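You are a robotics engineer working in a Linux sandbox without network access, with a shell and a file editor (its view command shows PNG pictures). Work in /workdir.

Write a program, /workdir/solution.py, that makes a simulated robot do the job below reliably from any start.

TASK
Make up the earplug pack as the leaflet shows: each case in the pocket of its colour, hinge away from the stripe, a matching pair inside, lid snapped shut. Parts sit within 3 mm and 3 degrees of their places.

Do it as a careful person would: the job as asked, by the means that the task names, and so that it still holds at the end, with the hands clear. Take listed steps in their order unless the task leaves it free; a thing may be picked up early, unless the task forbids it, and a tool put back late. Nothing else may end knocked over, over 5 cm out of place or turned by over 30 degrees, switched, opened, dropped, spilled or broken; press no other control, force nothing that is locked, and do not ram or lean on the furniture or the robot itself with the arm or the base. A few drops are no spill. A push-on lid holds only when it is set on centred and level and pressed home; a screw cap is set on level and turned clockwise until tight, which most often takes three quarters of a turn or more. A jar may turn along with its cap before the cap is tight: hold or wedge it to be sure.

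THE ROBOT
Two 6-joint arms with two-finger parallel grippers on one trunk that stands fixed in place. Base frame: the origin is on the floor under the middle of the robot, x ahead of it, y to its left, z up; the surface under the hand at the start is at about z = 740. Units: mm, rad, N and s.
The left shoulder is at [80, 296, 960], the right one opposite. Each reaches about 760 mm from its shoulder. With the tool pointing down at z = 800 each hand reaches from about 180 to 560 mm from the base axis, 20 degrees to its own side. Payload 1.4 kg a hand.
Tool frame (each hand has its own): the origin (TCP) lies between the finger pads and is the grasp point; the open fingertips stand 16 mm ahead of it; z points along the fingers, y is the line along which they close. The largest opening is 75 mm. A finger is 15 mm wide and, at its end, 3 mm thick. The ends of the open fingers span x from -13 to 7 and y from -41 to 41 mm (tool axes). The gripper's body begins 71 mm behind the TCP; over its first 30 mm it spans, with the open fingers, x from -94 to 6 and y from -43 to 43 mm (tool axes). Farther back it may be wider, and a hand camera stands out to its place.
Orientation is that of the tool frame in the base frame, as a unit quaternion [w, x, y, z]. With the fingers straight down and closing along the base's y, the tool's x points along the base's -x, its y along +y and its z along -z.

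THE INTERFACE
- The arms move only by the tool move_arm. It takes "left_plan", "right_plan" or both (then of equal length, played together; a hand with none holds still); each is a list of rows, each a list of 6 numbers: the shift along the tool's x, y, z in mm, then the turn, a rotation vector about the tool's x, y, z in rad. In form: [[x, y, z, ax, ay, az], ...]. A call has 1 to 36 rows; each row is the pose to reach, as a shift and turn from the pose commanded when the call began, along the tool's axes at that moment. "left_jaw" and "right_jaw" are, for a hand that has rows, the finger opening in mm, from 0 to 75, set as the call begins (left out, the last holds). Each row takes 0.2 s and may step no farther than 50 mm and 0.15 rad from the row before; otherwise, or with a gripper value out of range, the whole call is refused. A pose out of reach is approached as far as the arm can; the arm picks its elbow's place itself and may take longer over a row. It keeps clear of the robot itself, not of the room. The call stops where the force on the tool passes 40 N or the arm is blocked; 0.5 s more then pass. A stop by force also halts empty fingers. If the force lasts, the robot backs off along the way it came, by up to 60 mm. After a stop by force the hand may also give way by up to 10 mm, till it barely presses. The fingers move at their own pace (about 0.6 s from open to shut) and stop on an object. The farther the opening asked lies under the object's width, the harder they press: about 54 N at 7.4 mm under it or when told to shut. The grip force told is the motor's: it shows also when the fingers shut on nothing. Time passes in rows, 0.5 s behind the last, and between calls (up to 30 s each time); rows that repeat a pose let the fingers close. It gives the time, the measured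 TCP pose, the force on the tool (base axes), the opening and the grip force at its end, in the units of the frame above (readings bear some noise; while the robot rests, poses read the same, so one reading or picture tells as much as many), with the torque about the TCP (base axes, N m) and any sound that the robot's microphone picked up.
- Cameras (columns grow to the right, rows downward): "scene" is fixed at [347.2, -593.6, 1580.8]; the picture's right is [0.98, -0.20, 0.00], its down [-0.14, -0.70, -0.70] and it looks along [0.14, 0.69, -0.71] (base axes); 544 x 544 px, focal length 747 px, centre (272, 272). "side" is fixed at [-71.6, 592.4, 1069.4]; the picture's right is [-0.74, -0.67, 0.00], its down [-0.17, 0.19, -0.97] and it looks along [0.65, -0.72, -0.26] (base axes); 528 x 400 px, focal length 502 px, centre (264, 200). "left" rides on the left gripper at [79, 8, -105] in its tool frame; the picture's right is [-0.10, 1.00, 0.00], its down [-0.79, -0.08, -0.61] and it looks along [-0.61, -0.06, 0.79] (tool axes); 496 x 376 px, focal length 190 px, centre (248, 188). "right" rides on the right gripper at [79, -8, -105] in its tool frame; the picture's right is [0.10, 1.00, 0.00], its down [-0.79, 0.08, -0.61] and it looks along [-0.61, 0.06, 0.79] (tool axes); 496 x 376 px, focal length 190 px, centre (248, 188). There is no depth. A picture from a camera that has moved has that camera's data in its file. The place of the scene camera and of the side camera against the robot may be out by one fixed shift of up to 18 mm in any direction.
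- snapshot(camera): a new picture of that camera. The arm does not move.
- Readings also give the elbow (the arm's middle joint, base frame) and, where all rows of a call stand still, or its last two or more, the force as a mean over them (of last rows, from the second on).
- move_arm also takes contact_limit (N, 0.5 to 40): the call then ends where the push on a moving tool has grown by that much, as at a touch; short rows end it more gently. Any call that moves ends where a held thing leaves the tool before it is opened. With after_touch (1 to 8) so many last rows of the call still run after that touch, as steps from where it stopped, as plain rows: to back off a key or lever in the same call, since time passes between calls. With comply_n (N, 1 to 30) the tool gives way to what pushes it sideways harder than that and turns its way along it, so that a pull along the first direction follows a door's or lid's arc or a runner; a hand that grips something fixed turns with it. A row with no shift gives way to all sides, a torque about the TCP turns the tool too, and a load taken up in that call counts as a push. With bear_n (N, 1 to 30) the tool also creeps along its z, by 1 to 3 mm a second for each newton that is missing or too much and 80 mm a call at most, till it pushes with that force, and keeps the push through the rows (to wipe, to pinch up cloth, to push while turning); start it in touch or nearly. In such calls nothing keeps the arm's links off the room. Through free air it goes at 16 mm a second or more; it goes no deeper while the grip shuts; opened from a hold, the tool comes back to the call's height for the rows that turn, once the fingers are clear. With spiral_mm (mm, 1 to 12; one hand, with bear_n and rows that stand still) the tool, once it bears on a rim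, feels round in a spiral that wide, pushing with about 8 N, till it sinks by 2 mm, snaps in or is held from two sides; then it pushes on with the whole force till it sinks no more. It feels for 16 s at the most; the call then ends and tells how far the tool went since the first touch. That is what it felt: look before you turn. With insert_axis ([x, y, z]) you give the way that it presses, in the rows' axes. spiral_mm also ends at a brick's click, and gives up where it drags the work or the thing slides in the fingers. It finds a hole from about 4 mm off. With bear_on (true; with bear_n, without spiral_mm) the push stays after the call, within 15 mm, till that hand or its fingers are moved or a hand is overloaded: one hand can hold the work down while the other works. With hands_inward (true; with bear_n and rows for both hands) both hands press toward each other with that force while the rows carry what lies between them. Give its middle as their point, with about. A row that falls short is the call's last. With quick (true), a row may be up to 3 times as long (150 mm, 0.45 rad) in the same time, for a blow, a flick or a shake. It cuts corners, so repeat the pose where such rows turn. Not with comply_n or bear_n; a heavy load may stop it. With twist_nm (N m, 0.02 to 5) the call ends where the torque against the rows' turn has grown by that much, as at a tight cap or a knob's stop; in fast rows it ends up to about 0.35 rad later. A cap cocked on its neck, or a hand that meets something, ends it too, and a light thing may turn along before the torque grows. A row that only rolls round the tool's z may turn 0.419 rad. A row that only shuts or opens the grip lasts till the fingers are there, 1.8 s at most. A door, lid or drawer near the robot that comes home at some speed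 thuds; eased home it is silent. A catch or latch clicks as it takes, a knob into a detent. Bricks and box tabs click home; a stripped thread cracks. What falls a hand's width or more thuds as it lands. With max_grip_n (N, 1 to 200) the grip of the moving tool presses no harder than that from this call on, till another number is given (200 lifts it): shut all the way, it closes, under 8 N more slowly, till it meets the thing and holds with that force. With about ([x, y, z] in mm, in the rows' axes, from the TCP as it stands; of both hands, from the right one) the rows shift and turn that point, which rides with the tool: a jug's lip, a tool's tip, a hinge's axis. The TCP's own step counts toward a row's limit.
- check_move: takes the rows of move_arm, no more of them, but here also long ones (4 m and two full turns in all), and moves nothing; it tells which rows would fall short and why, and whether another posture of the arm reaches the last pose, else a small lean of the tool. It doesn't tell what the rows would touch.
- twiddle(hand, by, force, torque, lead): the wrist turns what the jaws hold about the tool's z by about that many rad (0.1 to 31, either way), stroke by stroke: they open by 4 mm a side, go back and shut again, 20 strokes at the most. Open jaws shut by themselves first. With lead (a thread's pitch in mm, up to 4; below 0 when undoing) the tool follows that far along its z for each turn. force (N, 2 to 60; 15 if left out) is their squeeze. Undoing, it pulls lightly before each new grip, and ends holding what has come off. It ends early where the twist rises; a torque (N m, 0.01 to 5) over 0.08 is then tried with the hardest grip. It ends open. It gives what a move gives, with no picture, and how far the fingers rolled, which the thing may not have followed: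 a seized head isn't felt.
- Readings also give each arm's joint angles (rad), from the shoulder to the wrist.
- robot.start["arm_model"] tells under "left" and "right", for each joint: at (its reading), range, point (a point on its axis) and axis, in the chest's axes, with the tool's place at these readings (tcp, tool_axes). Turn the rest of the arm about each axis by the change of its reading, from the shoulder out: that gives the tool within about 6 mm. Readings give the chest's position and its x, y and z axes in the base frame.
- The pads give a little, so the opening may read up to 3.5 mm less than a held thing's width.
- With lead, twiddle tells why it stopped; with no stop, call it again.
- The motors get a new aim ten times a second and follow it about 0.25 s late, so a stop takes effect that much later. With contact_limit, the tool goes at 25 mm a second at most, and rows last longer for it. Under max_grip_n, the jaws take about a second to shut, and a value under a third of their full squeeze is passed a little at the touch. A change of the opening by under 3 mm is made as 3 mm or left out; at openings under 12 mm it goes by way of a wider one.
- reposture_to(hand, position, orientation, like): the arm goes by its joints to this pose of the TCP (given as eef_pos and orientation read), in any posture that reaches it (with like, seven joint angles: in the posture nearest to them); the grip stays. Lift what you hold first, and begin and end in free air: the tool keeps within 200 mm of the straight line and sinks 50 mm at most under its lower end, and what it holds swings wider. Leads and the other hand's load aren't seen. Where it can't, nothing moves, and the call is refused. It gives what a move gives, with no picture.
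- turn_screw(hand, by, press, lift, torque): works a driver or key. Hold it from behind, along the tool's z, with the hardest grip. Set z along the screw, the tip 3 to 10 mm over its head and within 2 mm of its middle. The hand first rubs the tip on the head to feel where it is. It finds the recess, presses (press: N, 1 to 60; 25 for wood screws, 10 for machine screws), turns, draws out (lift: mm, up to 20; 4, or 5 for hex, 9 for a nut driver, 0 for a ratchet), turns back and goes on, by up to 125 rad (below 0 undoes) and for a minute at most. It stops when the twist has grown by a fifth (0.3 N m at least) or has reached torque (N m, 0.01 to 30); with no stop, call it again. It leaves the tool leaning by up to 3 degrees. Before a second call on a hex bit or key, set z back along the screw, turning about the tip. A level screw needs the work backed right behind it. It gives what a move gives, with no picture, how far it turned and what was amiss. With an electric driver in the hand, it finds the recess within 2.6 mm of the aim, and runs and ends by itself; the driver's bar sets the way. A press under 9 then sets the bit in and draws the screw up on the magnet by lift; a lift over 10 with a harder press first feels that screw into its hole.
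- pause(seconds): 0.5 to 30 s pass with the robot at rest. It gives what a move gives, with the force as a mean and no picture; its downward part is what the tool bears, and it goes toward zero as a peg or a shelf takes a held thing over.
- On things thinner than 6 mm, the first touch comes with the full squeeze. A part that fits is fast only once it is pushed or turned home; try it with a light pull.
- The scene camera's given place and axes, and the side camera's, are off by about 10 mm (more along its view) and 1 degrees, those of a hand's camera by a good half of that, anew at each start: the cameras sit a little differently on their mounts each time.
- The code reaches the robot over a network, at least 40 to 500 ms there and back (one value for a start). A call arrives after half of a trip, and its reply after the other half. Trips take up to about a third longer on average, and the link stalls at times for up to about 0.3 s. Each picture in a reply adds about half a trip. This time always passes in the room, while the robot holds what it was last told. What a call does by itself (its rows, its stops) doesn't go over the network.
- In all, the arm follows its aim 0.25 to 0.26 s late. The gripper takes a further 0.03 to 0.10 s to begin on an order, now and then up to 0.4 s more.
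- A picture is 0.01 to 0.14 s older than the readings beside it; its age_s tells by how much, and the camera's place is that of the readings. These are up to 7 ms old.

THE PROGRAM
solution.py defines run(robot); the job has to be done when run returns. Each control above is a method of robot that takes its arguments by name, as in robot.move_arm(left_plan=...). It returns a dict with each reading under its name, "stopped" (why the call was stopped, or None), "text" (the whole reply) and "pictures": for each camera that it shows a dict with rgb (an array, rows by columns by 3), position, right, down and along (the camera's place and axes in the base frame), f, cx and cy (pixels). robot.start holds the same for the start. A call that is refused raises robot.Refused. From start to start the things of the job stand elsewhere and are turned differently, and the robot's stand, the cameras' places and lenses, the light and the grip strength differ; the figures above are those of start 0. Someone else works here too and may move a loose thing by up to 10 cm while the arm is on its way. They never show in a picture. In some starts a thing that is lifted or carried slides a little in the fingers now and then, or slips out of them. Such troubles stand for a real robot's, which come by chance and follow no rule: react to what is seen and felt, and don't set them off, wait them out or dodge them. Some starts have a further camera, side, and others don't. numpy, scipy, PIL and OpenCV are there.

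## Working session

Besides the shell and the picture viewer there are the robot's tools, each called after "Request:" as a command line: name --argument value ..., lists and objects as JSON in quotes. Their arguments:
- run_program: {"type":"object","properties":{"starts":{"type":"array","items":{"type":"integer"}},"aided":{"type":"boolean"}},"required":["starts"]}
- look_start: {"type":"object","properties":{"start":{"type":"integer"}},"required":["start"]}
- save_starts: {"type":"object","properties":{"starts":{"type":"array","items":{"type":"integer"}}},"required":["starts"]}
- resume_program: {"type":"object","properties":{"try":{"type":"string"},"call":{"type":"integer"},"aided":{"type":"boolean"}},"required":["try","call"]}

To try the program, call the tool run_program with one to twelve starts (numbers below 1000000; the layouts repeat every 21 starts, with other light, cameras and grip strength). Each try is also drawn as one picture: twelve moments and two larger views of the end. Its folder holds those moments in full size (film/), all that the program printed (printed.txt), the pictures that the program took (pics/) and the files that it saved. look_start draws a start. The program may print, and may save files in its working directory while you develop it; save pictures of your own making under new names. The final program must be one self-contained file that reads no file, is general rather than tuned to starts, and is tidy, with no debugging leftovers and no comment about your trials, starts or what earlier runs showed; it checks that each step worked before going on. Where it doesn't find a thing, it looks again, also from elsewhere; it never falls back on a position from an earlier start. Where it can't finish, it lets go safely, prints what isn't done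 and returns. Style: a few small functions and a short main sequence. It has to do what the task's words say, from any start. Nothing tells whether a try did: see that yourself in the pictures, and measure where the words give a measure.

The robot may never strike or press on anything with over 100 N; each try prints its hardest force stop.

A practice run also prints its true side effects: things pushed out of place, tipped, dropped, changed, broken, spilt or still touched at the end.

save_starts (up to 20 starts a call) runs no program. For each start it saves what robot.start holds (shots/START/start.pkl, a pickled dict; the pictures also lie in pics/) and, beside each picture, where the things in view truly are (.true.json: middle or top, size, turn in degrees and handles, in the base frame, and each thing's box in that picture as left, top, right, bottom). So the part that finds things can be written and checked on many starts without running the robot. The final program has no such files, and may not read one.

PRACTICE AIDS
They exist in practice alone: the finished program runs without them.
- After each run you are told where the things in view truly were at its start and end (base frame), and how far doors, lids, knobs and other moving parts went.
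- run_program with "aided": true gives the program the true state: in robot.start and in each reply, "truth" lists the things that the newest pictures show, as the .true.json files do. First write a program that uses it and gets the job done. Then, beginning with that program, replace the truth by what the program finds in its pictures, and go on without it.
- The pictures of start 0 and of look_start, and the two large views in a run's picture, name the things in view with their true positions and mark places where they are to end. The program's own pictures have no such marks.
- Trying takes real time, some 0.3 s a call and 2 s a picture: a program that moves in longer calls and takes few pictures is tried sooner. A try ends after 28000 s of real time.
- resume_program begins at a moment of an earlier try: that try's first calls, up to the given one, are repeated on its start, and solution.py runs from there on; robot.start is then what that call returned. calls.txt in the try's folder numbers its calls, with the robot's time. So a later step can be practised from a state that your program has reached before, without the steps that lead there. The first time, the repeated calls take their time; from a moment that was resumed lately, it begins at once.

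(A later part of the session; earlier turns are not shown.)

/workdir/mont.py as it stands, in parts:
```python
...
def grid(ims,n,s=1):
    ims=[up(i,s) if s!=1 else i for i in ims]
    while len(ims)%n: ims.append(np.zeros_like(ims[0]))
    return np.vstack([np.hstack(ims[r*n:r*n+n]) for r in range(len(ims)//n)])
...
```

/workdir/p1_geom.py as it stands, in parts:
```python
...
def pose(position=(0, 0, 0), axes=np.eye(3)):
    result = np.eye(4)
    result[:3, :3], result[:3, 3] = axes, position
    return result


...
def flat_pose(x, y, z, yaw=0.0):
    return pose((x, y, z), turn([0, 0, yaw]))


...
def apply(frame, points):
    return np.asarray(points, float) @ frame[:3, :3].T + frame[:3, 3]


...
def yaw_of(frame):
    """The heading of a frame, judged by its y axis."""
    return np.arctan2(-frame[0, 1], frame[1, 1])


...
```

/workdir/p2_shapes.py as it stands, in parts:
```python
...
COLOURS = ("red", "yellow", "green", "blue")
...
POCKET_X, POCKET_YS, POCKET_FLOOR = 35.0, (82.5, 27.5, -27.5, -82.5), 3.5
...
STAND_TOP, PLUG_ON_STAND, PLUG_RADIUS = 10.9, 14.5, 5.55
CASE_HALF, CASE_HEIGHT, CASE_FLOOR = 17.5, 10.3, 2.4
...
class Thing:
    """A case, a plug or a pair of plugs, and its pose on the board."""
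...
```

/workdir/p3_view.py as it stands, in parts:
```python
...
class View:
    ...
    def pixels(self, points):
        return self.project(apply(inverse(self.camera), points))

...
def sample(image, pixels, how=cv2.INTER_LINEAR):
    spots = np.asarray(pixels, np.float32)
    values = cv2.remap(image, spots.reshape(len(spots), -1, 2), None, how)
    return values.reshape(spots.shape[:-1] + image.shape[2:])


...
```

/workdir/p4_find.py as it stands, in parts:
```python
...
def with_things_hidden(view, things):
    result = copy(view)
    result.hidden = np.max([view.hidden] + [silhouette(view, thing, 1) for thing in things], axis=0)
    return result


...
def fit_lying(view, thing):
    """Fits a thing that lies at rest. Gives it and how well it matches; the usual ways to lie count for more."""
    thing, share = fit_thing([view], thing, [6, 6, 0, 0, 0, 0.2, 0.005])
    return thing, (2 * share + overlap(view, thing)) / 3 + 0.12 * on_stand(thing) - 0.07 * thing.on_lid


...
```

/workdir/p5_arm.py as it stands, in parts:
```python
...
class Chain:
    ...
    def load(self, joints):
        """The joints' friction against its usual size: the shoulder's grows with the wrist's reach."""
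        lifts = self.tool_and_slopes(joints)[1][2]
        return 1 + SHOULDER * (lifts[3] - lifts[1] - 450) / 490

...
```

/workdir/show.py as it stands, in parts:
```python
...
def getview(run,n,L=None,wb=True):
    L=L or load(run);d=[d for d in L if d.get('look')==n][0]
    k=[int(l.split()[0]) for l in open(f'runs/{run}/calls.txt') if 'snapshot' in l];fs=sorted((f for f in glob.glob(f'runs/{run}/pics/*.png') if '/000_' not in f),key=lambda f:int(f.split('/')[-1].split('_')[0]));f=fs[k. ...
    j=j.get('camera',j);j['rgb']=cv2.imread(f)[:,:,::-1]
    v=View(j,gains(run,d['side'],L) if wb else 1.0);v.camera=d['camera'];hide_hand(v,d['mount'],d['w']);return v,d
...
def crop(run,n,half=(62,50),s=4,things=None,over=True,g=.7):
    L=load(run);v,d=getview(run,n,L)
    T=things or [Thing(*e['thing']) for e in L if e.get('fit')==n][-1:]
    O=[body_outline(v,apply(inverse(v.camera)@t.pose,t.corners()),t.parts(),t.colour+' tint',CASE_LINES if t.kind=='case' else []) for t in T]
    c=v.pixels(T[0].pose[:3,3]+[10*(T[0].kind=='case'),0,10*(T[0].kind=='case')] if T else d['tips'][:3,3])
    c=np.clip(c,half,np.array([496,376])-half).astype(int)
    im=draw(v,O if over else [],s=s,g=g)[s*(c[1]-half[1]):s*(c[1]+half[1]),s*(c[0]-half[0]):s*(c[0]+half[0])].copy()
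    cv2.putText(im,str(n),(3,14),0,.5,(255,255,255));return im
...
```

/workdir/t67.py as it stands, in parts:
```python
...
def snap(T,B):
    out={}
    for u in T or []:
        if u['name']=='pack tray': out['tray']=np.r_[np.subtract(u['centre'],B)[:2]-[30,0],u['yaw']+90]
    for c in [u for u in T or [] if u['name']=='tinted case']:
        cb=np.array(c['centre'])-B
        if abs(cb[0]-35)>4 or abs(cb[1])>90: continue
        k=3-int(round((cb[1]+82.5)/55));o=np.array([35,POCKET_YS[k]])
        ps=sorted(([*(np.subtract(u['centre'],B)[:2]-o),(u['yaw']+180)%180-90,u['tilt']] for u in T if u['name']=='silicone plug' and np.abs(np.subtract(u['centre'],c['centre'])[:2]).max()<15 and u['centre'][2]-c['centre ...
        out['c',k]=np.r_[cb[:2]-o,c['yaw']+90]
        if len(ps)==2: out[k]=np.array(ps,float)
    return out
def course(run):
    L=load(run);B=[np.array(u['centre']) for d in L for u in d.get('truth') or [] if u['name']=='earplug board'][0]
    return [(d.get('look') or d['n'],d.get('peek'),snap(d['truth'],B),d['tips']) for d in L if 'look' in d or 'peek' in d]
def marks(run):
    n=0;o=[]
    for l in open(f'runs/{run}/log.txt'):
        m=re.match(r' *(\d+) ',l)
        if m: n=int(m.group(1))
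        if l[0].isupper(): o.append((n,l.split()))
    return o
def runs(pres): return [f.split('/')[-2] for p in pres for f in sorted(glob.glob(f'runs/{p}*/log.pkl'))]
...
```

```bash
cd /workdir && awk '/^PICK left red case/{p=1} p{print} /^SEAT_CASE yellow/{exit}' runs/049_start1084/log.txt | grep -v "^ *[0-9]* look" | cut -c1-150 | sed 's/ dq\[.*miss\[[^]]*\]//' | head -130
```

```text
PICK left red case
  18 l 18r (21.4,165.6,45.8|r0.1 p28.0 y-0.7) w47.2 F[-2  1  0] 
       red case (28.0,163.4,-0.0|r-0.0 p0.0 y-2.9) d[ 3.  -1.9 -0. ] lid 147 sh 0.15 ov 0.18 TRUE [ 72.  195.   -0.2] t0 y-74
       spot red case (72.6,194.3,-0.0|r0.0 p0.0 y-74.6) 0.87 
       spot red case (38.7,193.5,0.0|r-0.0 p-0.0 y5.2) 0.59 ON LID
TROUBLE in pick the red case isn't where it was
SEAT_CASE red
SEARCH red case
  20 l 8r (40.3,91.7,55.6|r-0.1 p20.0 y-0.1) w14.0 F[1 0 0] 
       spot red case (72.1,194.7,0.0|r0.0 p0.0 y-74.4) 0.86 
       spot red case (84.2,156.7,0.0|r0.0 p-0.0 y101.1) 0.60 ON LID
PICK left red case
  22 l 30r (72.1,197.5,44.8|r0.2 p28.0 y-74.4) w47.2 F[3 0 0] 
  24 pause 
       red case (71.9,194.8,-0.0|r0.0 p0.0 y-74.3) d[-0.2  0.1 -0. ] lid 147 sh 0.63 ov 0.67 TRUE [ 72.  195.   -0.2] t0 y-74
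       spot red case (71.3,193.7,-0.0|r-0.0 p0.0 y-72.5) 0.67 
       spot red case (85.3,148.8,-0.0|r-0.0 p-0.0 y109.3) 0.53 ON LID
  25 l 9r (69.9,196.5,9.1|r0.1 p27.9 y-72.7) w47.2 F[-2  0  0] 
  27 pause 
       red case (70.5,195.0,0.0|r0.0 p0.0 y-72.0) d[-0.8  1.4  0. ] lid 147 sh 0.51 ov 0.45 TRUE [ 72.  195.   -0.2] t0 y-74
  28 l 6r (69.9,198.9,8.0|r0.8 p25.5 y-72.2) w47.2 F[-6  0  0] 
  30 pause 
       red case (71.1,195.2,0.0|r0.0 p0.0 y-73.1) d[ 0.6  0.1 -0. ] lid 147 sh 0.53 ov 0.50 TRUE [ 72.  195.   -0.2] t0 y-74
  31 l 6r (70.7,200.2,7.8|r1.4 p24.8 y-72.8) w47.2 F[-5  1  0] 
  33 pause 
       red case (71.0,194.7,0.0|r0.0 p0.0 y-72.5) d[-0.2 -0.5 -0. ] lid 147 sh 0.48 ov 0.51 TRUE [ 72.  195.   -0.2] t0 y-74
  34 l 6r (70.8,198.1,8.1|r1.5 p24.3 y-72.6) w47.2 F[-6  0  0] 
  36 pause 
       red case (71.0,194.2,-0.0|r0.0 p0.0 y-72.5) d[ 0.1 -0.4 -0. ] lid 147 sh 0.52 ov 0.54 TRUE [ 72.  195.   -0.2] t0 y-74
  37 l 6r (70.4,197.9,7.6|r1.4 p24.3 y-72.6) w33.9 F[-5  1  0] 
PUT left red case
  38 l 8r (71.2,198.4,45.8|r1.5 p24.3 y-72.6) w33.9 F[6 0 0] 
  39 l 30r (34.0,80.0,44.7|r-0.5 p25.2 y-0.3) w33.9 F[-5  3  1] 
       red case (38.9,82.2,38.3|r-0.4 p-0.0 y0.0) d[ 0.  -0.1  0.7] lid 147 sh 0.85 ov 0.85 TRUE [41.  83.  36.8] t2 y-1
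  41 l 8r (34.8,81.7,20.9|r-0.2 p26.1 y0.2) w33.9 F[-2  1  0] 
       red case (38.7,80.4,13.8|r-0.2 p-0.7 y0.2) d[ 0.  -0.1  0.6] lid 147 sh 0.86 ov 0.78 TRUE [41.  81.  12.8] t2 y-1
  43 l 9r (31.9,81.9,12.7|r0.1 p25.2 y0.0) w33.9 F[-3  1  2] 
       red case (36.3,81.7,7.6|r0.1 p-5.6 y0.1) d[-0.   0.1  1.8] lid 147 sh 0.78 ov 0.76 TRUE [39.  82.   5.8] t7 y-1
  45 l 6r (32.3,81.1,13.4|r0.1 p25.4 y-0.1) w33.9 F[2 0 3] 
       red case (36.6,81.7,7.6|r0.1 p-5.6 y0.0) d[-0.   0.   1.8] lid 147 sh 0.82 ov 0.75 TRUE [39.  82.   5.8] t7 y-1
  47 l 6r (33.1,81.9,13.4|r0.2 p25.5 y0.0) w33.9 F[ 4 -2  2] 
       red case (36.6,81.8,7.6|r0.1 p-5.7 y0.1) d[-0.   0.   1.8] lid 147 sh 0.82 ov 0.75 TRUE [39.  82.   5.8] t7 y-1
       red case (36.7,81.8,7.6|r0.1 p-5.7 y0.1) d[-0.   0.   1.8] lid 147 sh 0.80 ov 0.75 TRUE [39.  82.   5.8] t7 y-1
  50 l 6r (33.6,82.3,18.2|r-0.4 p20.7 y-0.2) w33.9 F[-7  3  0] 
       red case (35.9,82.1,11.6|r-0.4 p-0.9 y-0.1) d[0.1 0.1 1.8] lid 147 sh 0.76 ov 0.79 TRUE [38.  82.   9.8] t3 y-1
  52 l 6r (34.9,81.4,19.0|r-0.6 p21.1 y-0.2) w33.9 F[ 2 -1  0] 
       red case (38.0,81.2,12.2|r-0.6 p-1.3 y-0.0) d[0.1 0.  1.9] lid 147 sh 0.81 ov 0.77 TRUE [41.  81.  10.8] t3 y-1
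  54 l 8r (31.4,81.5,12.5|r-0.3 p20.3 y-0.3) w33.9 F[-2  1  2] 
       red case (36.2,81.6,6.8|r-0.4 p1.1 y-0.5) d[ 0.  -0.1  0.5] lid 147 sh 0.52 ov 0.75 TRUE [39.  82.   6.8] t5 y-1
  56 l 6r (33.5,81.3,14.1|r-0.5 p20.7 y-0.2) w33.9 F[-1  0  3] 
       red case (36.1,81.6,5.5|r-0.4 p1.9 y-0.1) d[-0.  -0.  -0.2] lid 147 sh 0.53 ov 0.73 TRUE [39.  82.   6.8] t7 y-1
  58 l 10r (31.9,81.6,14.3|r-0.3 p20.5 y-0.3) w33.9 F[ 2 -1  0] 
LET_GO left red case (35.6,82.2,3.5|r0.0 p-0.0 y-0.1)
  59 l 3r (31.7,82.2,13.3|r-0.3 p20.3 y-0.2) w44.1 F[-3  2  0] 
  60 l 7r (34.3,81.3,20.4|r-0.6 p21.1 y-0.2) w44.1 F[0 1 0] 
  61 l 7r (34.0,81.1,46.8|r-0.6 p21.2 y-0.2) w44.1 F[ 5 -2  1] 
INSPECT red case
  62 l 8r (9.2,128.8,52.4|r0.3 p11.7 y0.1) w14.0 F[ 2 -1 -1] 
  64 l 9r (8.6,36.1,54.8|r-0.1 p20.2 y-0.4) w14.0 F[-4  2 -1] 
       red case (38.4,82.1,3.6|r0.4 p2.5 y-0.2) d[ 3.4 -0.2  0.1] lid -0 sh 0.61 ov 0.59 TRUE [38.  82.   5.8] t7 y0
       red case (36.9,81.2,7.3|r0.7 p-4.9 y0.9) d[ 1.9 -1.2  3.8] lid 146 sh 0.88 ov 0.78 TRUE [38.  82.   5.8] t7 y0
TROUBLE in seat_case the red case doesn't sit in its pocket
SEAT_CASE red
SEARCH red case
  66 l 7r (13.3,-21.5,54.4|r0.0 p28.0 y-0.3) w14.0 F[ 0 -1 -1] 
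       spot red case (93.9,94.0,0.0|r-0.0 p0.0 y-176.4) 0.63 ON LID
       spot red case (93.9,94.0,0.0|r-0.0 p0.0 y-176.4) 0.63 ON LID
  68 l 11r (84.9,93.0,52.1|r0.0 p34.8 y-0.1) w14.0 F[ 2 -1  0] 
ROCK_BACK left red case
  70 l 10r (87.4,94.0,32.5|r0.1 p34.9 y0.2) w14.0 F[1 0 0] 
  71 l 8r (90.0,93.7,20.8|r-0.1 p35.8 y0.2) w14.0 F[-1  1  0] 
  72 l 12r (117.8,94.7,16.0|r-0.2 p35.8 y0.2) w14.0 F[-1  0  0] 
  73 l 7r (119.4,94.2,46.4|r-0.5 p36.2 y0.1) w14.0 F[ 6 -2  0] 
PICK left red case
  74 l 8r (91.2,95.9,46.0|r-0.0 p27.9 y3.9) w47.2 F[-2  1  0] 
       red case (92.6,90.1,-0.0|r-0.0 p0.0 y-179.1) d[-1.3 -3.9 -0. ] lid 147 sh 0.30 ov 0.58 TRUE [33.  82.   4.8] t3 y0
       spot red case (81.1,81.9,0.0|r-0.0 p-0.0 y-179.3) 0.60 ON LID
       spot red case (81.1,81.9,0.0|r-0.0 p-0.0 y-179.3) 0.60 ON LID
TROUBLE in pick the red case isn't where it was
SEAT_CASE red
SEARCH red case
  76 l 11r (40.5,-17.8,53.7|r-0.1 p27.7 y-0.0) w14.4 F[-7  5 -2] 
       spot red case (79.9,82.7,0.0|r-0.0 p0.0 y170.0) 0.60 ON LID
       spot red case (79.9,82.7,0.0|r-0.0 p0.0 y170.0) 0.60 ON LID
  78 l 10r (69.9,84.5,49.9|r0.3 p34.6 y-0.1) w14.4 F[ 4 -1  0] 
ROCK_BACK left red case
  80 l 10r (70.6,84.7,29.0|r0.3 p34.4 y0.0) w14.4 F[0 0 0] 
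  81 l 7r (72.5,84.0,20.1|r0.3 p34.6 y0.0) w14.4 F[-1  0  0] 
  82 l 12r (102.3,80.2,14.9|r0.1 p34.5 y-0.2) w14.4 F[-6  3 -1] 
  83 l 8r (102.5,80.0,46.2|r0.1 p34.6 y-0.2) w14.4 F[-1  1  0] 
PICK left red case
  84 l 9r (77.4,82.6,45.2|r0.0 p27.9 y-9.9) w47.2 F[-7  2  0] 
       red case (79.6,80.6,-0.0|r-0.0 p0.0 y169.9) d[-0.3 -2.1 -0. ] lid 147 sh 0.23 ov 0.53 TRUE [35.  82.   3.8] t0 y-2
       spot red case (35.1,81.7,3.5|r0.0 p0.0 y-1.2) 0.65 
       spot red case (83.8,79.8,0.0|r-0.0 p-0.0 y178.4) 0.65 ON LID
TROUBLE in pick the red case isn't where it was
SEAT_CASE red
SEARCH red case
  86 l 10r (16.8,-18.6,53.3|r-0.1 p28.1 y-0.1) w14.4 F[ 5 -3  0] 
       spot red case (92.4,92.6,0.0|r0.0 p0.0 y-156.0) 0.61 
       spot red case (81.0,82.8,0.0|r-0.0 p0.0 y170.1) 0.57 ON LID
PICK left red case
  88 l 28r (104.9,102.4,42.6|r0.0 p37.6 y-65.9) w14.4 F[-6  1 -1] 
  90 pause 
       red case (90.7,91.0,-0.0|r0.0 p0.0 y-156.4) d[-1.8 -1.6 -0. ] lid 147 sh 0.06 ov 0.17 TRUE [35.  82.   3.8] t0 y-2
       spot red case (37.6,88.1,7.8|r0.0 p0.0 y21.0) 0.50 
       spot red case (67.5,91.6,-0.0|r0.0 p-0.0 y-78.5) 0.43 ON LID
TROUBLE in pick the red case isn't where it was
SEAT_CASE red
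SEARCH red case
  91 l 28r (38.9,-7.1,54.8|r0.1 p28.0 y-0.2) w14.4 F[ 1 -2 -1] 
       spot red case (34.9,82.7,3.5|r0.0 p0.0 y-3.7) 0.69 
       spot red case (83.9,83.8,0.0|r-0.0 p-0.0 y173.8) 0.61 ON LID
PICK left red case
  93 l 9r (31.2,84.1,44.8|r0.1 p27.8 y-3.7) w47.6 F[-1  1 -1] 
       red case (35.3,82.4,3.5|r0.0 p0.0 y-2.3) d[ 0.4 -0.3 -0. ] lid 147 sh 0.75 ov 0.78 TRUE [35.  82.   3.8] t0 y-2
  95 l 9r (32.5,84.1,9.1|r0.1 p27.8 y-2.2) w47.6 F[ 3 -2  0] 
       red case (35.7,82.3,3.5|r0.0 p0.0 y-2.3) d[ 0.4 -0.1 -0. ] lid 147 sh 0.64 ov 0.70 TRUE [35.  82.   3.8] t0 y-2
  97 l 6r (34.4,82.6,9.5|r-0.4 p28.0 y-2.4) w47.6 F[0 0 0] 
       red case (35.8,82.1,3.5|r0.0 p0.0 y-2.1) d[ 0.1 -0.2 -0. ] lid 147 sh 0.62 ov 0.72 TRUE [35.  82.   3.8] t0 y-2
  99 l 6r (34.3,82.1,9.5|r-0.4 p28.0 y-2.4) w34.3 F[0 0 0] 
PUT left red case
 100 l 8r (32.9,83.6,45.8|r-0.4 p28.1 y-2.4) w34.3 F[-3  1  0] 
 101 l 6r (36.2,81.4,46.0|r-0.6 p29.1 y0.5) w34.3 F[-2  1  0] 
       red case (37.4,81.5,39.5|r-0.5 p-0.9 y0.7) d[ 0.  -0.1 -0. ] lid 147 sh 0.73 ov 0.81 TRUE [36.  81.  39.8] t1 y1
 103 l 8r (32.0,84.2,13.3|r-0.0 p27.8 y0.0) w34.3 F[0 0 0] 
       red case (33.2,82.7,6.9|r-0.0 p2.2 y-0.4) d[ 0.  -0.1 -0.7] lid 147 sh 0.71 ov 0.79 TRUE [32.  83.   7.8] t0 y0
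 105 l 6r (34.1,81.4,17.5|r-0.5 p28.6 y0.2) w34.3 F[ 5 -2  0] 
       red case (36.1,81.3,11.0|r-0.5 p1.9 y-0.1) d[ 0.  -0.1 -1. ] lid 147 sh 0.82 ov 0.81 TRUE [35.  81.  12.8] t1 y0
 107 l 8r (32.6,82.3,11.6|r-0.2 p28.0 y0.2) w34.3 F[-3  1 -1] 
```

```bash
cd /workdir && cat > lg.sh <<'E'
#!/bin/sh
# lg.sh RUN from to : log between two call numbers, short form
awk -v a=$2 -v b=$3 '/^ *[0-9]+ /{n=$1} n>=a&&n<=b' runs/$1/log.txt | grep -v "${4:-^ *[0-9]* look}" | sed 's/ dq\[.*miss\[[^]]*\]//; s/ lid 14[0-9]//' | cut -c1-140
E
chmod +x lg.sh; ./lg.sh 049_start1082 136 168; ./lg.sh 049_start1082 378 388;  ./lg.sh 049_start1082 480 490
```

```text
 136 l 6r (-58.3,10.0,43.7|r0.3 p27.5 y0.0) w0.0 F[0 0 0] 
TROUBLE in put held thing left the tool
FILL_CASE red
SEAT_CASE red
 137 l 11r (48.4,82.3,52.7|r0.1 p19.6 y-0.1) w14.1 F[ 3 -2  0] 
       red case (34.7,84.1,3.5|r0.0 p0.0 y-1.6) d[ 0.1  1.  -0. ] sh 0.81 ov 0.77 TRUE [34.  84.   3.8] t0 y0
  PLUGS []
PAIR_UP red pair
SEARCH red plug
 139 l 15r (-75.6,-89.4,54.6|r0.1 p19.8 y0.1) w14.1 F[-2  3 -1] 
       spot red plug (-58.6,-43.4,5.5|r0.0 p0.0 y-64.7) 0.56 
 141 l 13r (-36.0,70.4,99.7|r0.1 p11.9 y-0.1) w14.1 F[-3  1 -1] 
       spot red plug (-57.4,-47.5,5.5|r0.0 p0.0 y-68.1) 0.91 
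PICK left red plug
 143 l 29r (-57.0,-44.8,46.6|r0.3 p28.2 y-67.9) w20.9 F[0 0 0] 
       red plug (-57.5,-47.7,5.5|r0.0 p0.0 y-68.8) d[-0.1 -0.2 -0. ] sh 0.97 ov 0.70 TRUE [-57. -47.   6.] t0 y-69
 145 l 10r (-54.4,-46.2,8.4|r0.7 p28.8 y-68.8) w20.9 F[-1  0  0] 
 147 l 6r (-54.9,-45.9,8.1|r0.6 p28.7 y-68.7) w20.9 F[-2  0 -1] 
 149 l 6r (-55.1,-45.3,6.7|r2.6 p27.3 y-68.5) w20.9 F[ 2 -1  0] 
 151 l 6r (-54.4,-44.7,7.0|r2.6 p27.3 y-68.4) w20.9 F[ 2 -1  0] 
 153 l 6r (-53.8,-44.0,7.1|r2.6 p27.3 y-68.5) w20.9 F[1 0 0] 
 155 l 6r (-54.4,-44.7,7.1|r2.6 p27.3 y-68.5) w20.9 F[ 0  0 -1] 
 157 l 6r (-53.9,-43.9,7.1|r2.5 p27.3 y-68.2) w20.9 F[0 0 0] 
 159 l 6r (-54.5,-44.8,7.2|r2.3 p27.4 y-68.5) w20.9 F[ 2 -2  1] 
 161 l 6r (-54.6,-44.9,7.2|r2.3 p27.5 y-68.5) w20.9 F[1 0 0] 
 163 l 6r (-55.1,-44.7,6.7|r2.7 p27.1 y-68.5) w20.9 F[ 2 -1  0] 
 165 l 6r (-54.7,-44.3,6.8|r2.7 p27.1 y-68.5) w20.9 F[ 0  0 -1] 
TROUBLE in pick the left hand doesn't get to its place
FILL_CASE red
SEAT_CASE red
PAIR_UP red pair
PICK left red plug
 166 l 8r (-55.7,-41.8,43.4|r2.5 p26.4 y-68.4) w20.9 F[ 1 -1  0] 
 167 l 6r (-58.7,-44.9,44.0|r-0.3 p28.1 y-68.8) w20.9 F[ 1  0 -1] 
       red plug (-57.4,-47.4,5.6|r-0.0 p0.0 y-69.3) d[0.1 0.3 0. ] sh 0.97 ov 0.74 TRUE [-58. -47.   6.] t0 y-69
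 378 l 7r (-56.2,7.0,13.0|r-0.7 p28.9 y0.2) w13.7 F[0 1 0] 
 379 l 8r (-56.1,7.8,45.3|r-0.7 p29.0 y0.2) w13.7 F[1 0 0] 
       green plug (-54.2,9.4,5.5|r0.0 p0.0 y0.2) d[ 0.8  0.1 -0. ] sh 1.00 ov 0.60 TRUE [-55.   9.   6.] t0 y0
 381 l 19r (-171.8,308.3,180.3|r0.2 p10.3 y0.1) w13.7 F[-4  0 -2] 
PICK right green plug
 382 r 21r (-73.4,-59.6,46.5|r0.3 p28.3 y-3.6) w21.7 F[1 1 1] 
       green plug (-72.8,-62.2,14.5|r0.0 p0.0 y-3.9) d[-0.7 -2.3  0. ] sh 0.11 ov 0.00 TRUE [-57. -48.   6.] t0 y-69
TROUBLE in pick the green plug isn't where it was
FILL_CASE green
SEAT_CASE green
 384 r 11r (49.7,-27.8,55.1|r-0.1 p35.1 y-0.1) w15.6 F[2 1 1] 
       green case (35.9,-25.9,3.5|r-0.0 p0.0 y-0.9) d[ 1.   0.9 -0. ] sh 0.83 ov 0.70 TRUE [ 35.  -26.    3.8] t0 y0
  PLUGS []
PAIR_UP green pair
 386 r 21r (-159.5,-354.4,178.8|r-0.2 p9.9 y-0.1) w15.6 F[ 2 -1  0] 
PICK left green plug
 387 l 22r (-56.8,7.2,45.6|r-0.1 p28.1 y0.1) w20.5 F[1 0 1] 
       green plug (-54.3,9.4,5.6|r0.0 p0.0 y-0.2) d[-0.1  0.   0. ] sh 0.97 ov 0.55 TRUE [-55.   9.   6.] t0 y0
LET_GO left green pair (35.0,-27.2,11.4|r0.0 p-0.0 y-1.0)
 481 l 3r (31.3,-26.8,15.5|r0.1 p27.5 y-1.0) w24.7 F[ 4 -3  0] 
 482 l 7r (32.9,-27.9,21.9|r-0.2 p27.9 y-1.1) w24.7 F[-4  2 -1] 
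 483 l 7r (32.4,-27.7,44.5|r-0.1 p27.8 y-1.0) w24.7 F[ 4 -3  1] 
 484 l 7r (50.2,-27.7,55.7|r0.1 p35.0 y-0.2) w14.8 F[ 4 -2  0] 
       green case (34.8,-26.9,3.5|r-0.0 p0.0 y-0.6) d[ 0.3  0.3 -0. ] sh 0.71 ov 0.72 TRUE [ 34.  -26.    3.8] t0 y-1
  PLUGS [6.]
TROUBLE in fill_case the green case lacks a plug
FILL_CASE green
SEAT_CASE green
 486 l 6r (50.6,-26.7,55.5|r-0.0 p34.9 y0.1) w14.8 F[ 4 -2  1] 
       green case (34.9,-26.9,3.5|r-0.0 p0.0 y-0.8) d[ 0.3  0.4 -0. ] sh 0.72 ov 0.72 TRUE [ 34.  -26.    3.8] t0 y-1
  PLUGS [6.]
SEARCH green plug
 488 l 12r (-55.6,-24.2,55.5|r0.0 p11.9 y-0.1) w14.8 F[ 1 -1  1] 
 490 l 10r (-36.0,70.6,101.4|r-0.0 p12.0 y0.1) w14.8 F[-4  4 -2] 
```

```bash
cd /workdir && cat show.py pic.py | head -60; ls runs/049_start1082/pics | head -5; cat t23.py | head -40
```

```text
from dev import *
def load(run): return pickle.load(open(f'runs/{run}/log.pkl','rb'))
def getview(run,n,L=None,wb=True):
    L=L or load(run);d=[d for d in L if d.get('look')==n][0]
    k=[int(l.split()[0]) for l in open(f'runs/{run}/calls.txt') if 'snapshot' in l];fs=sorted((f for f in glob.glob(f'runs/{run}/pics/*.png') if '/000_' not in f),key=lambda f:int(f.split('/')[-1].split('_')[0]));f=fs[k.index(n)];j=json.load(open(f[:-4]+'.json'))
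    j=j.get('camera',j);j['rgb']=cv2.imread(f)[:,:,::-1]
    v=View(j,gains(run,d['side'],L) if wb else 1.0);v.camera=d['camera'];hide_hand(v,d['mount'],d['w']);return v,d
_G={}
def gains(run,side,L):
    if (run,side) not in _G: _G[run,side]=white_balance(getview(run,[d['look'] for d in L if 'look' in d and d['side']==side][0],L,False)[0])
    return _G[run,side]
def crop(run,n,half=(62,50),s=4,things=None,over=True,g=.7):
    L=load(run);v,d=getview(run,n,L)
    T=things or [Thing(*e['thing']) for e in L if e.get('fit')==n][-1:]
    O=[body_outline(v,apply(inverse(v.camera)@t.pose,t.corners()),t.parts(),t.colour+' tint',CASE_LINES if t.kind=='case' else []) for t in T]
    c=v.pixels(T[0].pose[:3,3]+[10*(T[0].kind=='case'),0,10*(T[0].kind=='case')] if T else d['tips'][:3,3])
    c=np.clip(c,half,np.array([496,376])-half).astype(int)
    im=draw(v,O if over else [],s=s,g=g)[s*(c[1]-half[1]):s*(c[1]+half[1]),s*(c[0]-half[0]):s*(c[0]+half[0])].copy()
    cv2.putText(im,str(n),(3,14),0,.5,(255,255,255));return im
if __name__=='__main__':
    a=sys.argv;o={k:eval(v) for k,v in (x.split('=') for x in a[3:])};n=o.pop('n',3)
    cv2.imwrite('v/a.png',grid([crop(a[1],int(k),**o) for k in a[2].split(',')],n))
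from dev import *
def rawpic(run,n):
    k=[int(l.split()[0]) for l in open(f'runs/{run}/calls.txt') if 'snapshot' in l];fs=sorted((f for f in glob.glob(f'runs/{run}/pics/*.png') if '/000_' not in f),key=lambda f:int(f.split('/')[-1].split('_')[0]));return fs[k.index(n)]
if __name__=='__main__':
    ims=[gam(cv2.imread(rawpic(a.split(':')[0],int(a.split(':')[1]))),.7) for a in sys.argv[1:]]
    cv2.imwrite('v/a.png',grid(ims,2))
000_left.json
000_left.png
000_right.json
000_right.png
000_scene.json
from t21 import *
import os
if not os.path.exists('incase.pkl'):
    I=[it for s in (0,1,3,4,7,8) for it in items(f'021_start{s}')]
    for it in I: v=it.pop('view');it['rgb']=v.rgb.astype(np.uint8);it['cam']=v.camera;it['hidden']=v.hidden;it['f']=v.focal;it['c']=v.centre
    pickle.dump(I,open('incase.pkl','wb'))
I=pickle.load(open('incase.pkl','rb'))
def mk(it):
    v=View(dict(rgb=it['rgb'],f=it['f'],cx=248,cy=188,right=[1,0,0],down=[0,1,0],along=[0,0,1],position=[0,0,0]));v.camera=it['cam'];v.hidden=it['hidden'];return v
def profile(view,casepose):
    ys=np.arange(-15,15.1,.5)
    spots=np.stack(np.meshgrid(np.arange(-9,14,.5),ys,[CASE_FLOOR+1.5*PLUG_RADIUS],indexing='ij'),-1)[:,:,0]
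    light=np.log(sample(view.rgb.max(axis=2),view.pixels(apply(casepose,spots)))+3)
    grooves=cv2.morphologyEx(cv2.GaussianBlur(light,(0,0),1),cv2.MORPH_BLACKHAT,np.ones((11,1)))
    return ys,grooves,cv2.blur(grooves.mean(axis=0)[None],(15,1))[0]
if __name__=='__main__':
    ims=[]
    for it in I:
        v=mk(it);P=it['tray']@flat_pose(35,it['y'],3.5)
        ys,g,p=profile(v,P)
        pk=[];q=p.copy();q[np.abs(ys)>11.5]=0
        for _ in range(2):
            k=q.argmax();pk.append((ys[k],round(float(q[k]),3)));q[np.abs(ys-ys[k])<10]=0
        print(it['run'][-1],it['n'],it['colour'][:3],sorted([round(u[1]+it['case'][1]-P[1,3],1) for u in it['plugs']]),pk)
        ims.append(up(np.clip(g[::-1,::-1]*400,0,255).astype(np.uint8)[...,None].repeat(3,2),2))
    cv2.imwrite('v/a.png',grid(ims,8))
```

```bash
cd /workdir && cat > t72.py <<'E'
"""in-case plug counts against the truth, and the scores"""
from t67 import *
def profile(view,pocket):
    ys = np.arange(-15, 15.1, 0.5)
    spots = np.stack(np.meshgrid(np.arange(-9, 14, 0.5), ys, [CASE_FLOOR + 1.5 * PLUG_RADIUS], indexing="ij"), axis=-1)
    light = np.log(sample(view.rgb.max(axis=2), view.pixels(apply(pocket, spots[:, :, 0]))) + 3)
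    grooves = cv2.morphologyEx(cv2.GaussianBlur(light, (0, 0), 1), cv2.MORPH_BLACKHAT, np.ones((11, 1)))
    return ys,np.convolve(grooves.mean(axis=0), np.ones(15) / 15, "same") * (np.abs(ys) < 12)
def counts(run):
    n=0;o=[];col=None
    for l in open(f'runs/{run}/log.txt'):
        m=re.match(r' *(\d+) ',l)
        if m: n=int(m.group(1))
        m=re.match(r' *(\w+) case \(',l)
        if m: col=m.group(1)
        if l.startswith('  PLUGS'): o.append((n,col,len(re.findall(r'[\d.]+',l))))
    return o
if __name__=='__main__':
  ims=[];S=[]
  for run in runs(sys.argv[1:]):
    L=load(run);B=[np.array(u['centre']) for d in L for u in d.get('truth') or [] if u['name']=='earplug board'][0];seen=set()
    for n,col,c in counts(run):
        v,d=getview(run,n,L);P=d['tray']@flat_pose(35,POCKET_YS[COLOURS.index(col)],3.5)
        T=[(*(np.subtract(u['centre'],B)-P[:3,3]).round(),u['yaw']+90,u['tilt']) for u in d['truth'] if u['name']=='silicone plug' and np.abs(np.subtract(u['centre'],B)-P[:3,3])[:2].max()<26]
        ys,q=profile(v,P);pk=[]
        for _ in range(2):
            k=q.argmax();pk.append(round(float(q[k]),3));q[np.abs(ys-ys[k])<10]=0
        S.append((len(T),*pk))
        if len(T)!=c and (col,str(T)) not in seen:
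            seen.add((col,str(T)));print(run,n,col,c,np.array(T).astype(int).tolist(),pk);ims.append(crop(run,n,over=False,half=(45,45),s=4))
  S=np.array(S)
  for k in range(3): print(k,(S[:,0]==k).sum(),np.percentile(S[S[:,0]==k,1:],[0,5,50,100],axis=0).T.round(3).tolist() if (S[:,0]==k).any() else '')
  if ims: cv2.imwrite('v/a.png',grid(ims[:8],4))
E
rm -f v/a.png; python t72.py 049 046 047
```

```text
049_start1082 485 green 1 [[1, 6, 9, -1, 0], [-2, -5, 9, 179, 45]] [0.225, 0.071]
049_start1082 746 green 1 [[2, 6, 9, -1, 0], [-1, -5, 9, 179, 45]] [0.215, 0.074]
049_start1087 396 green 1 [[0, 6, 9, -1, 0], [-3, -6, 9, 179, 45]] [0.207, 0.063]
049_start1087 491 green 1 [[0, 6, 9, -1, 0], [-3, -6, 9, 179, 45]] [0.21, 0.079]
049_start1087 655 green 1 [[0, 6, 9, -2, 0], [-3, -6, 9, 179, 45]] [0.207, 0.061]
049_start1087 743 green 1 [[1, 6, 9, -2, 0], [-2, -6, 9, 179, 45]] [0.2, 0.071]
049_start1089 419 yellow 1 [[-8, 3, 12, 0, 37], [-22, -9, 16, -1, 41]] [0.114, 0.012]
049_start1089 760 yellow 1 [[-7, 3, 12, 0, 36], [-22, -8, 16, 0, 38]] [0.099, 0.019]
049_start1089 858 yellow 1 [[-6, 3, 12, 0, 35], [-22, -8, 16, 0, 36]] [0.104, 0.013]
049_start1090 472 green 1 [[-6, 10, 12, -35, 62], [-3, -5, 11, -12, 34]] [0.072, 0.023]
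049_start1090 600 green 1 [[-5, 10, 12, -35, 62], [-2, -5, 11, -12, 34]] [0.061, 0.039]
046_start1063 453 blue 3 [[-2, -5, 9, -1, 0], [0, 6, 9, 0, 0]] [0.271, 0.161]
0 29 [[0.004, 0.007, 0.013, 0.019], [0.004, 0.006, 0.01, 0.017]]
1 0 
2 145 [[0.061, 0.085, 0.209, 0.461], [0.012, 0.021, 0.172, 0.43]]
```

View /workdir/v/a.png

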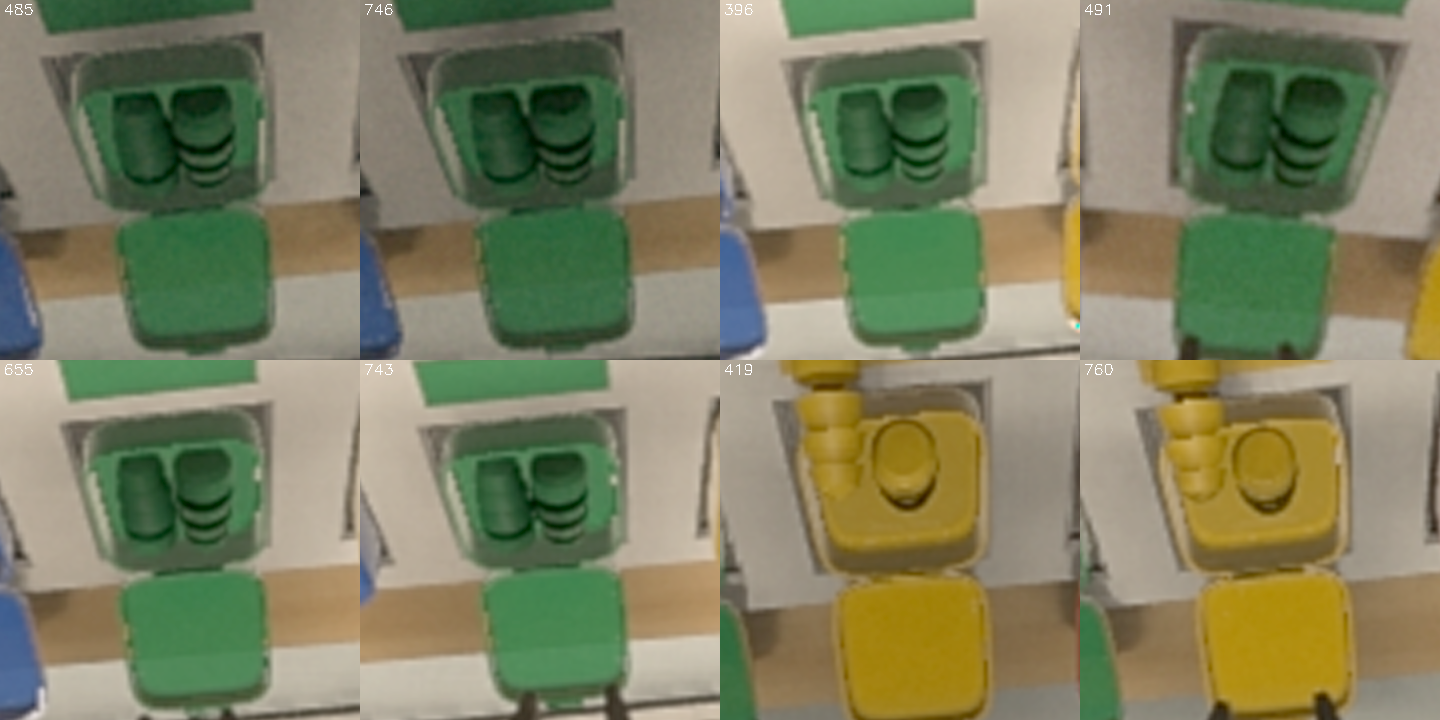

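```bash
cd /workdir && cat > t73.py <<'E'
"""can a lying plug's direction be told? match of both ways at the hover look of each pick"""
from t67 import *
R=[]
for run in runs(sys.argv[1:]):
    L=load(run);B=[np.array(u['centre']) for d in L for u in d.get('truth') or [] if u['name']=='earplug board'][0]
    looks=[d['look'] for d in L if 'look' in d]
    for n0,w in marks(run):
        if w[0]!='PICK' or w[3]!='plug': continue
        n=[k for k in looks if k>n0][0];F=[e for e in L if e.get('fit')==n]
        if not F: continue
        t=Thing(*F[0]['thing'])
        if t.pose[2,3]>10: continue
        v,d=getview(run,n,L)
        T=sorted((u for u in d['truth'] if u['name']=='silicone plug'),key=lambda u:np.linalg.norm(u['centre']-B-t.pose[:3,3]))[0]
        if np.linalg.norm(T['centre']-B-t.pose[:3,3])>4: continue
        oth=[Thing(*c) for c in d['clutter'] if c[1]==t.colour and np.linalg.norm(c[2][:3,3]-t.pose[:3,3])>5]
        v=with_things_hidden(v,oth)
        a,ma=fit_lying(v,t);b,mb=fit_lying(v,replace(t,pose=t.pose@flat_pose(0,0,0,np.pi)))
        e=(np.degrees(yaw_of(a.pose))-T['yaw']-90+180)%360-180
        print(run[-4:],n,t.colour[:3],'yaw %4.0f'%np.degrees(yaw_of(a.pose)),'err %4.0f'%e,'tilt',T['tilt'],'kept %.2f flipped %.2f'%(ma,mb),'hand %.0f'%np.degrees(yaw_of(d['tips'])))
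E
python t73.py 049 | awk '{k=$1" "$3" "$5} k!=p{print} {p=k}'
```

```text
1081 368 blu yaw   -0 err    1 tilt 0 kept 0.87 flipped 0.74 hand -1
1081 391 blu yaw    4 err    1 tilt 0 kept 0.87 flipped 0.67 hand 1
1082 144 red yaw  -69 err    0 tilt 0 kept 0.86 flipped 0.73 hand -68
1082 192 red yaw  -68 err    1 tilt 0 kept 0.86 flipped 0.80 hand -69
1082 216 red yaw  -69 err   -0 tilt 0 kept 0.87 flipped 0.81 hand -68
1082 240 red yaw  -68 err    1 tilt 0 kept 0.86 flipped 0.74 hand -69
1082 388 gre yaw   -0 err   -0 tilt 0 kept 0.83 flipped 0.68 hand 0Traceback (most recent call last):
  File "/workdir/t73.py", line 13, in <module>
    v,d=getview(run,n,L)
        ~~~~~~~^^^^^^^^^
  File "/workdir/show.py", line 5, in getview
    k=[int(l.split()[0]) for l in open(f'runs/{run}/calls.txt') if 'snapshot' in l];fs=sorted((f for f in glob.glob(f'runs/{run}/pics/*.png') if '/000_' not in f),key=lambda f:int(f.split('/')[-1].split('_')[0]));f=fs[k.index(n)];j=json.load(open(f[:-4]+'.json'))
                                                                                                                                                                                                                          ~~~~~~~^^^
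ValueError: 414 is not in list
```

```bash
cd /workdir && sed -i "s/f=fs\[k.index(n)\];j=json/f=fs[k.index(n if n in k else n-1)];j=json/" show.py && python t73.py 049 | awk '{k=$1" "$3" "$5} k!=p{print} {p=k}' | tail -n +8
```

```text
1082 414 gre yaw  134 err -178 tilt 45 kept 0.83 flipped 0.90 hand 126
1082 682 red yaw  -68 err    1 tilt 0 kept 0.88 flipped 0.73 hand -68
1082 706 red yaw  -69 err   -0 tilt 0 kept 0.86 flipped 0.74 hand -68
1082 828 red yaw  -68 err    1 tilt 0 kept 0.86 flipped 0.71 hand -69
1083 348 yel yaw   -1 err   -1 tilt 0 kept 0.87 flipped 0.69 hand -0
1083 367 yel yaw  -85 err   -2 tilt 135 kept 0.75 flipped 0.93 hand 82
1083 385 yel yaw  -90 err   -0 tilt 135 kept 0.79 flipped 0.87 hand -90
1083 799 blu yaw   -1 err   -1 tilt 45 kept 0.84 flipped 0.69 hand 3
1084 516 blu yaw    0 err    0 tilt 0 kept 0.87 flipped 0.74 hand -0
1084 536 blu yaw   -7 err    0 tilt 0 kept 0.89 flipped 0.72 hand -7
1084 581 blu yaw  125 err -179 tilt 135 kept 0.90 flipped 0.75 hand 125
1084 631 blu yaw   -0 err  180 tilt 135 kept 0.85 flipped 0.74 hand 0
1084 673 blu yaw    0 err -180 tilt 135 kept 0.87 flipped 0.67 hand -0
1085 379 blu yaw   -1 err  179 tilt 135 kept 0.87 flipped 0.68 hand 2
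1085 442 blu yaw  -12 err   -0 tilt 0 kept 0.85 flipped 0.68 hand -9
1085 465 blu yaw   -3 err -179 tilt 135 kept 0.89 flipped 0.72 hand -6
1086 300 gre yaw   84 err -175 tilt 0 kept 0.70 flipped 0.90 hand 90
1086 308 gre yaw -100 err    1 tilt 0 kept 0.78 flipped 0.71 hand -102
1086 364 gre yaw   10 err  -13 tilt 90 kept 0.82 flipped 0.67 hand 9
1086 391 gre yaw    0 err  -90 tilt 90 kept 0.85 flipped 0.64 hand -0
1086 420 gre yaw   -0 err  -90 tilt 90 kept 0.83 flipped 0.68 hand -1
1086 708 gre yaw  177 err  179 tilt 135 kept 0.90 flipped 0.72 hand -3
1086 754 gre yaw   90 err  179 tilt 135 kept 0.83 flipped 0.73 hand 90
1086 776 gre yaw  -30 err  -91 tilt 90 kept 0.76 flipped 0.61 hand -32
1087 304 gre yaw   -0 err    1 tilt 0 kept 0.84 flipped 0.72 hand -0
1087 347 gre yaw   92 err -177 tilt 45 kept 0.75 flipped 0.89 hand 90
1088 313 gre yaw   -1 err   -1 tilt 0 kept 0.85 flipped 0.66 hand -1
1088 336 gre yaw   48 err    1 tilt 45 kept 0.83 flipped 0.72 hand 55
1088 438 blu yaw -120 err    0 tilt 45 kept 0.84 flipped 0.74 hand -121
1088 466 blu yaw  113 err  -90 tilt 90 kept 0.89 flipped 0.74 hand 115
1088 496 blu yaw   -1 err   -1 tilt 45 kept 0.84 flipped 0.68 hand -0
1088 523 blu yaw  113 err  -90 tilt 90 kept 0.88 flipped 0.73 hand 113
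1089 165 red yaw   -0 err   -0 tilt 0 kept 0.91 flipped 0.74 hand -0
1089 193 red yaw    1 err    0 tilt 0 kept 0.87 flipped 0.76 hand 0
1089 239 red yaw    0 err    0 tilt 0 kept 0.88 flipped 0.75 hand 0
1089 316 red yaw   -1 err    0 tilt 45 kept 0.90 flipped 0.75 hand -1
1090 183 red yaw   -1 err   -1 tilt 0 kept 0.88 flipped 0.77 hand -1
1090 234 red yaw    2 err    3 tilt 135 kept 0.77 flipped 0.92 hand 1
1090 256 red yaw  178 err  179 tilt 135 kept 0.92 flipped 0.82 hand -3
1090 275 red yaw   89 err  179 tilt 135 kept 0.87 flipped 0.76 hand 90
1090 298 red yaw   -2 err   -0 tilt 0 kept 0.88 flipped 0.77 hand -4
```

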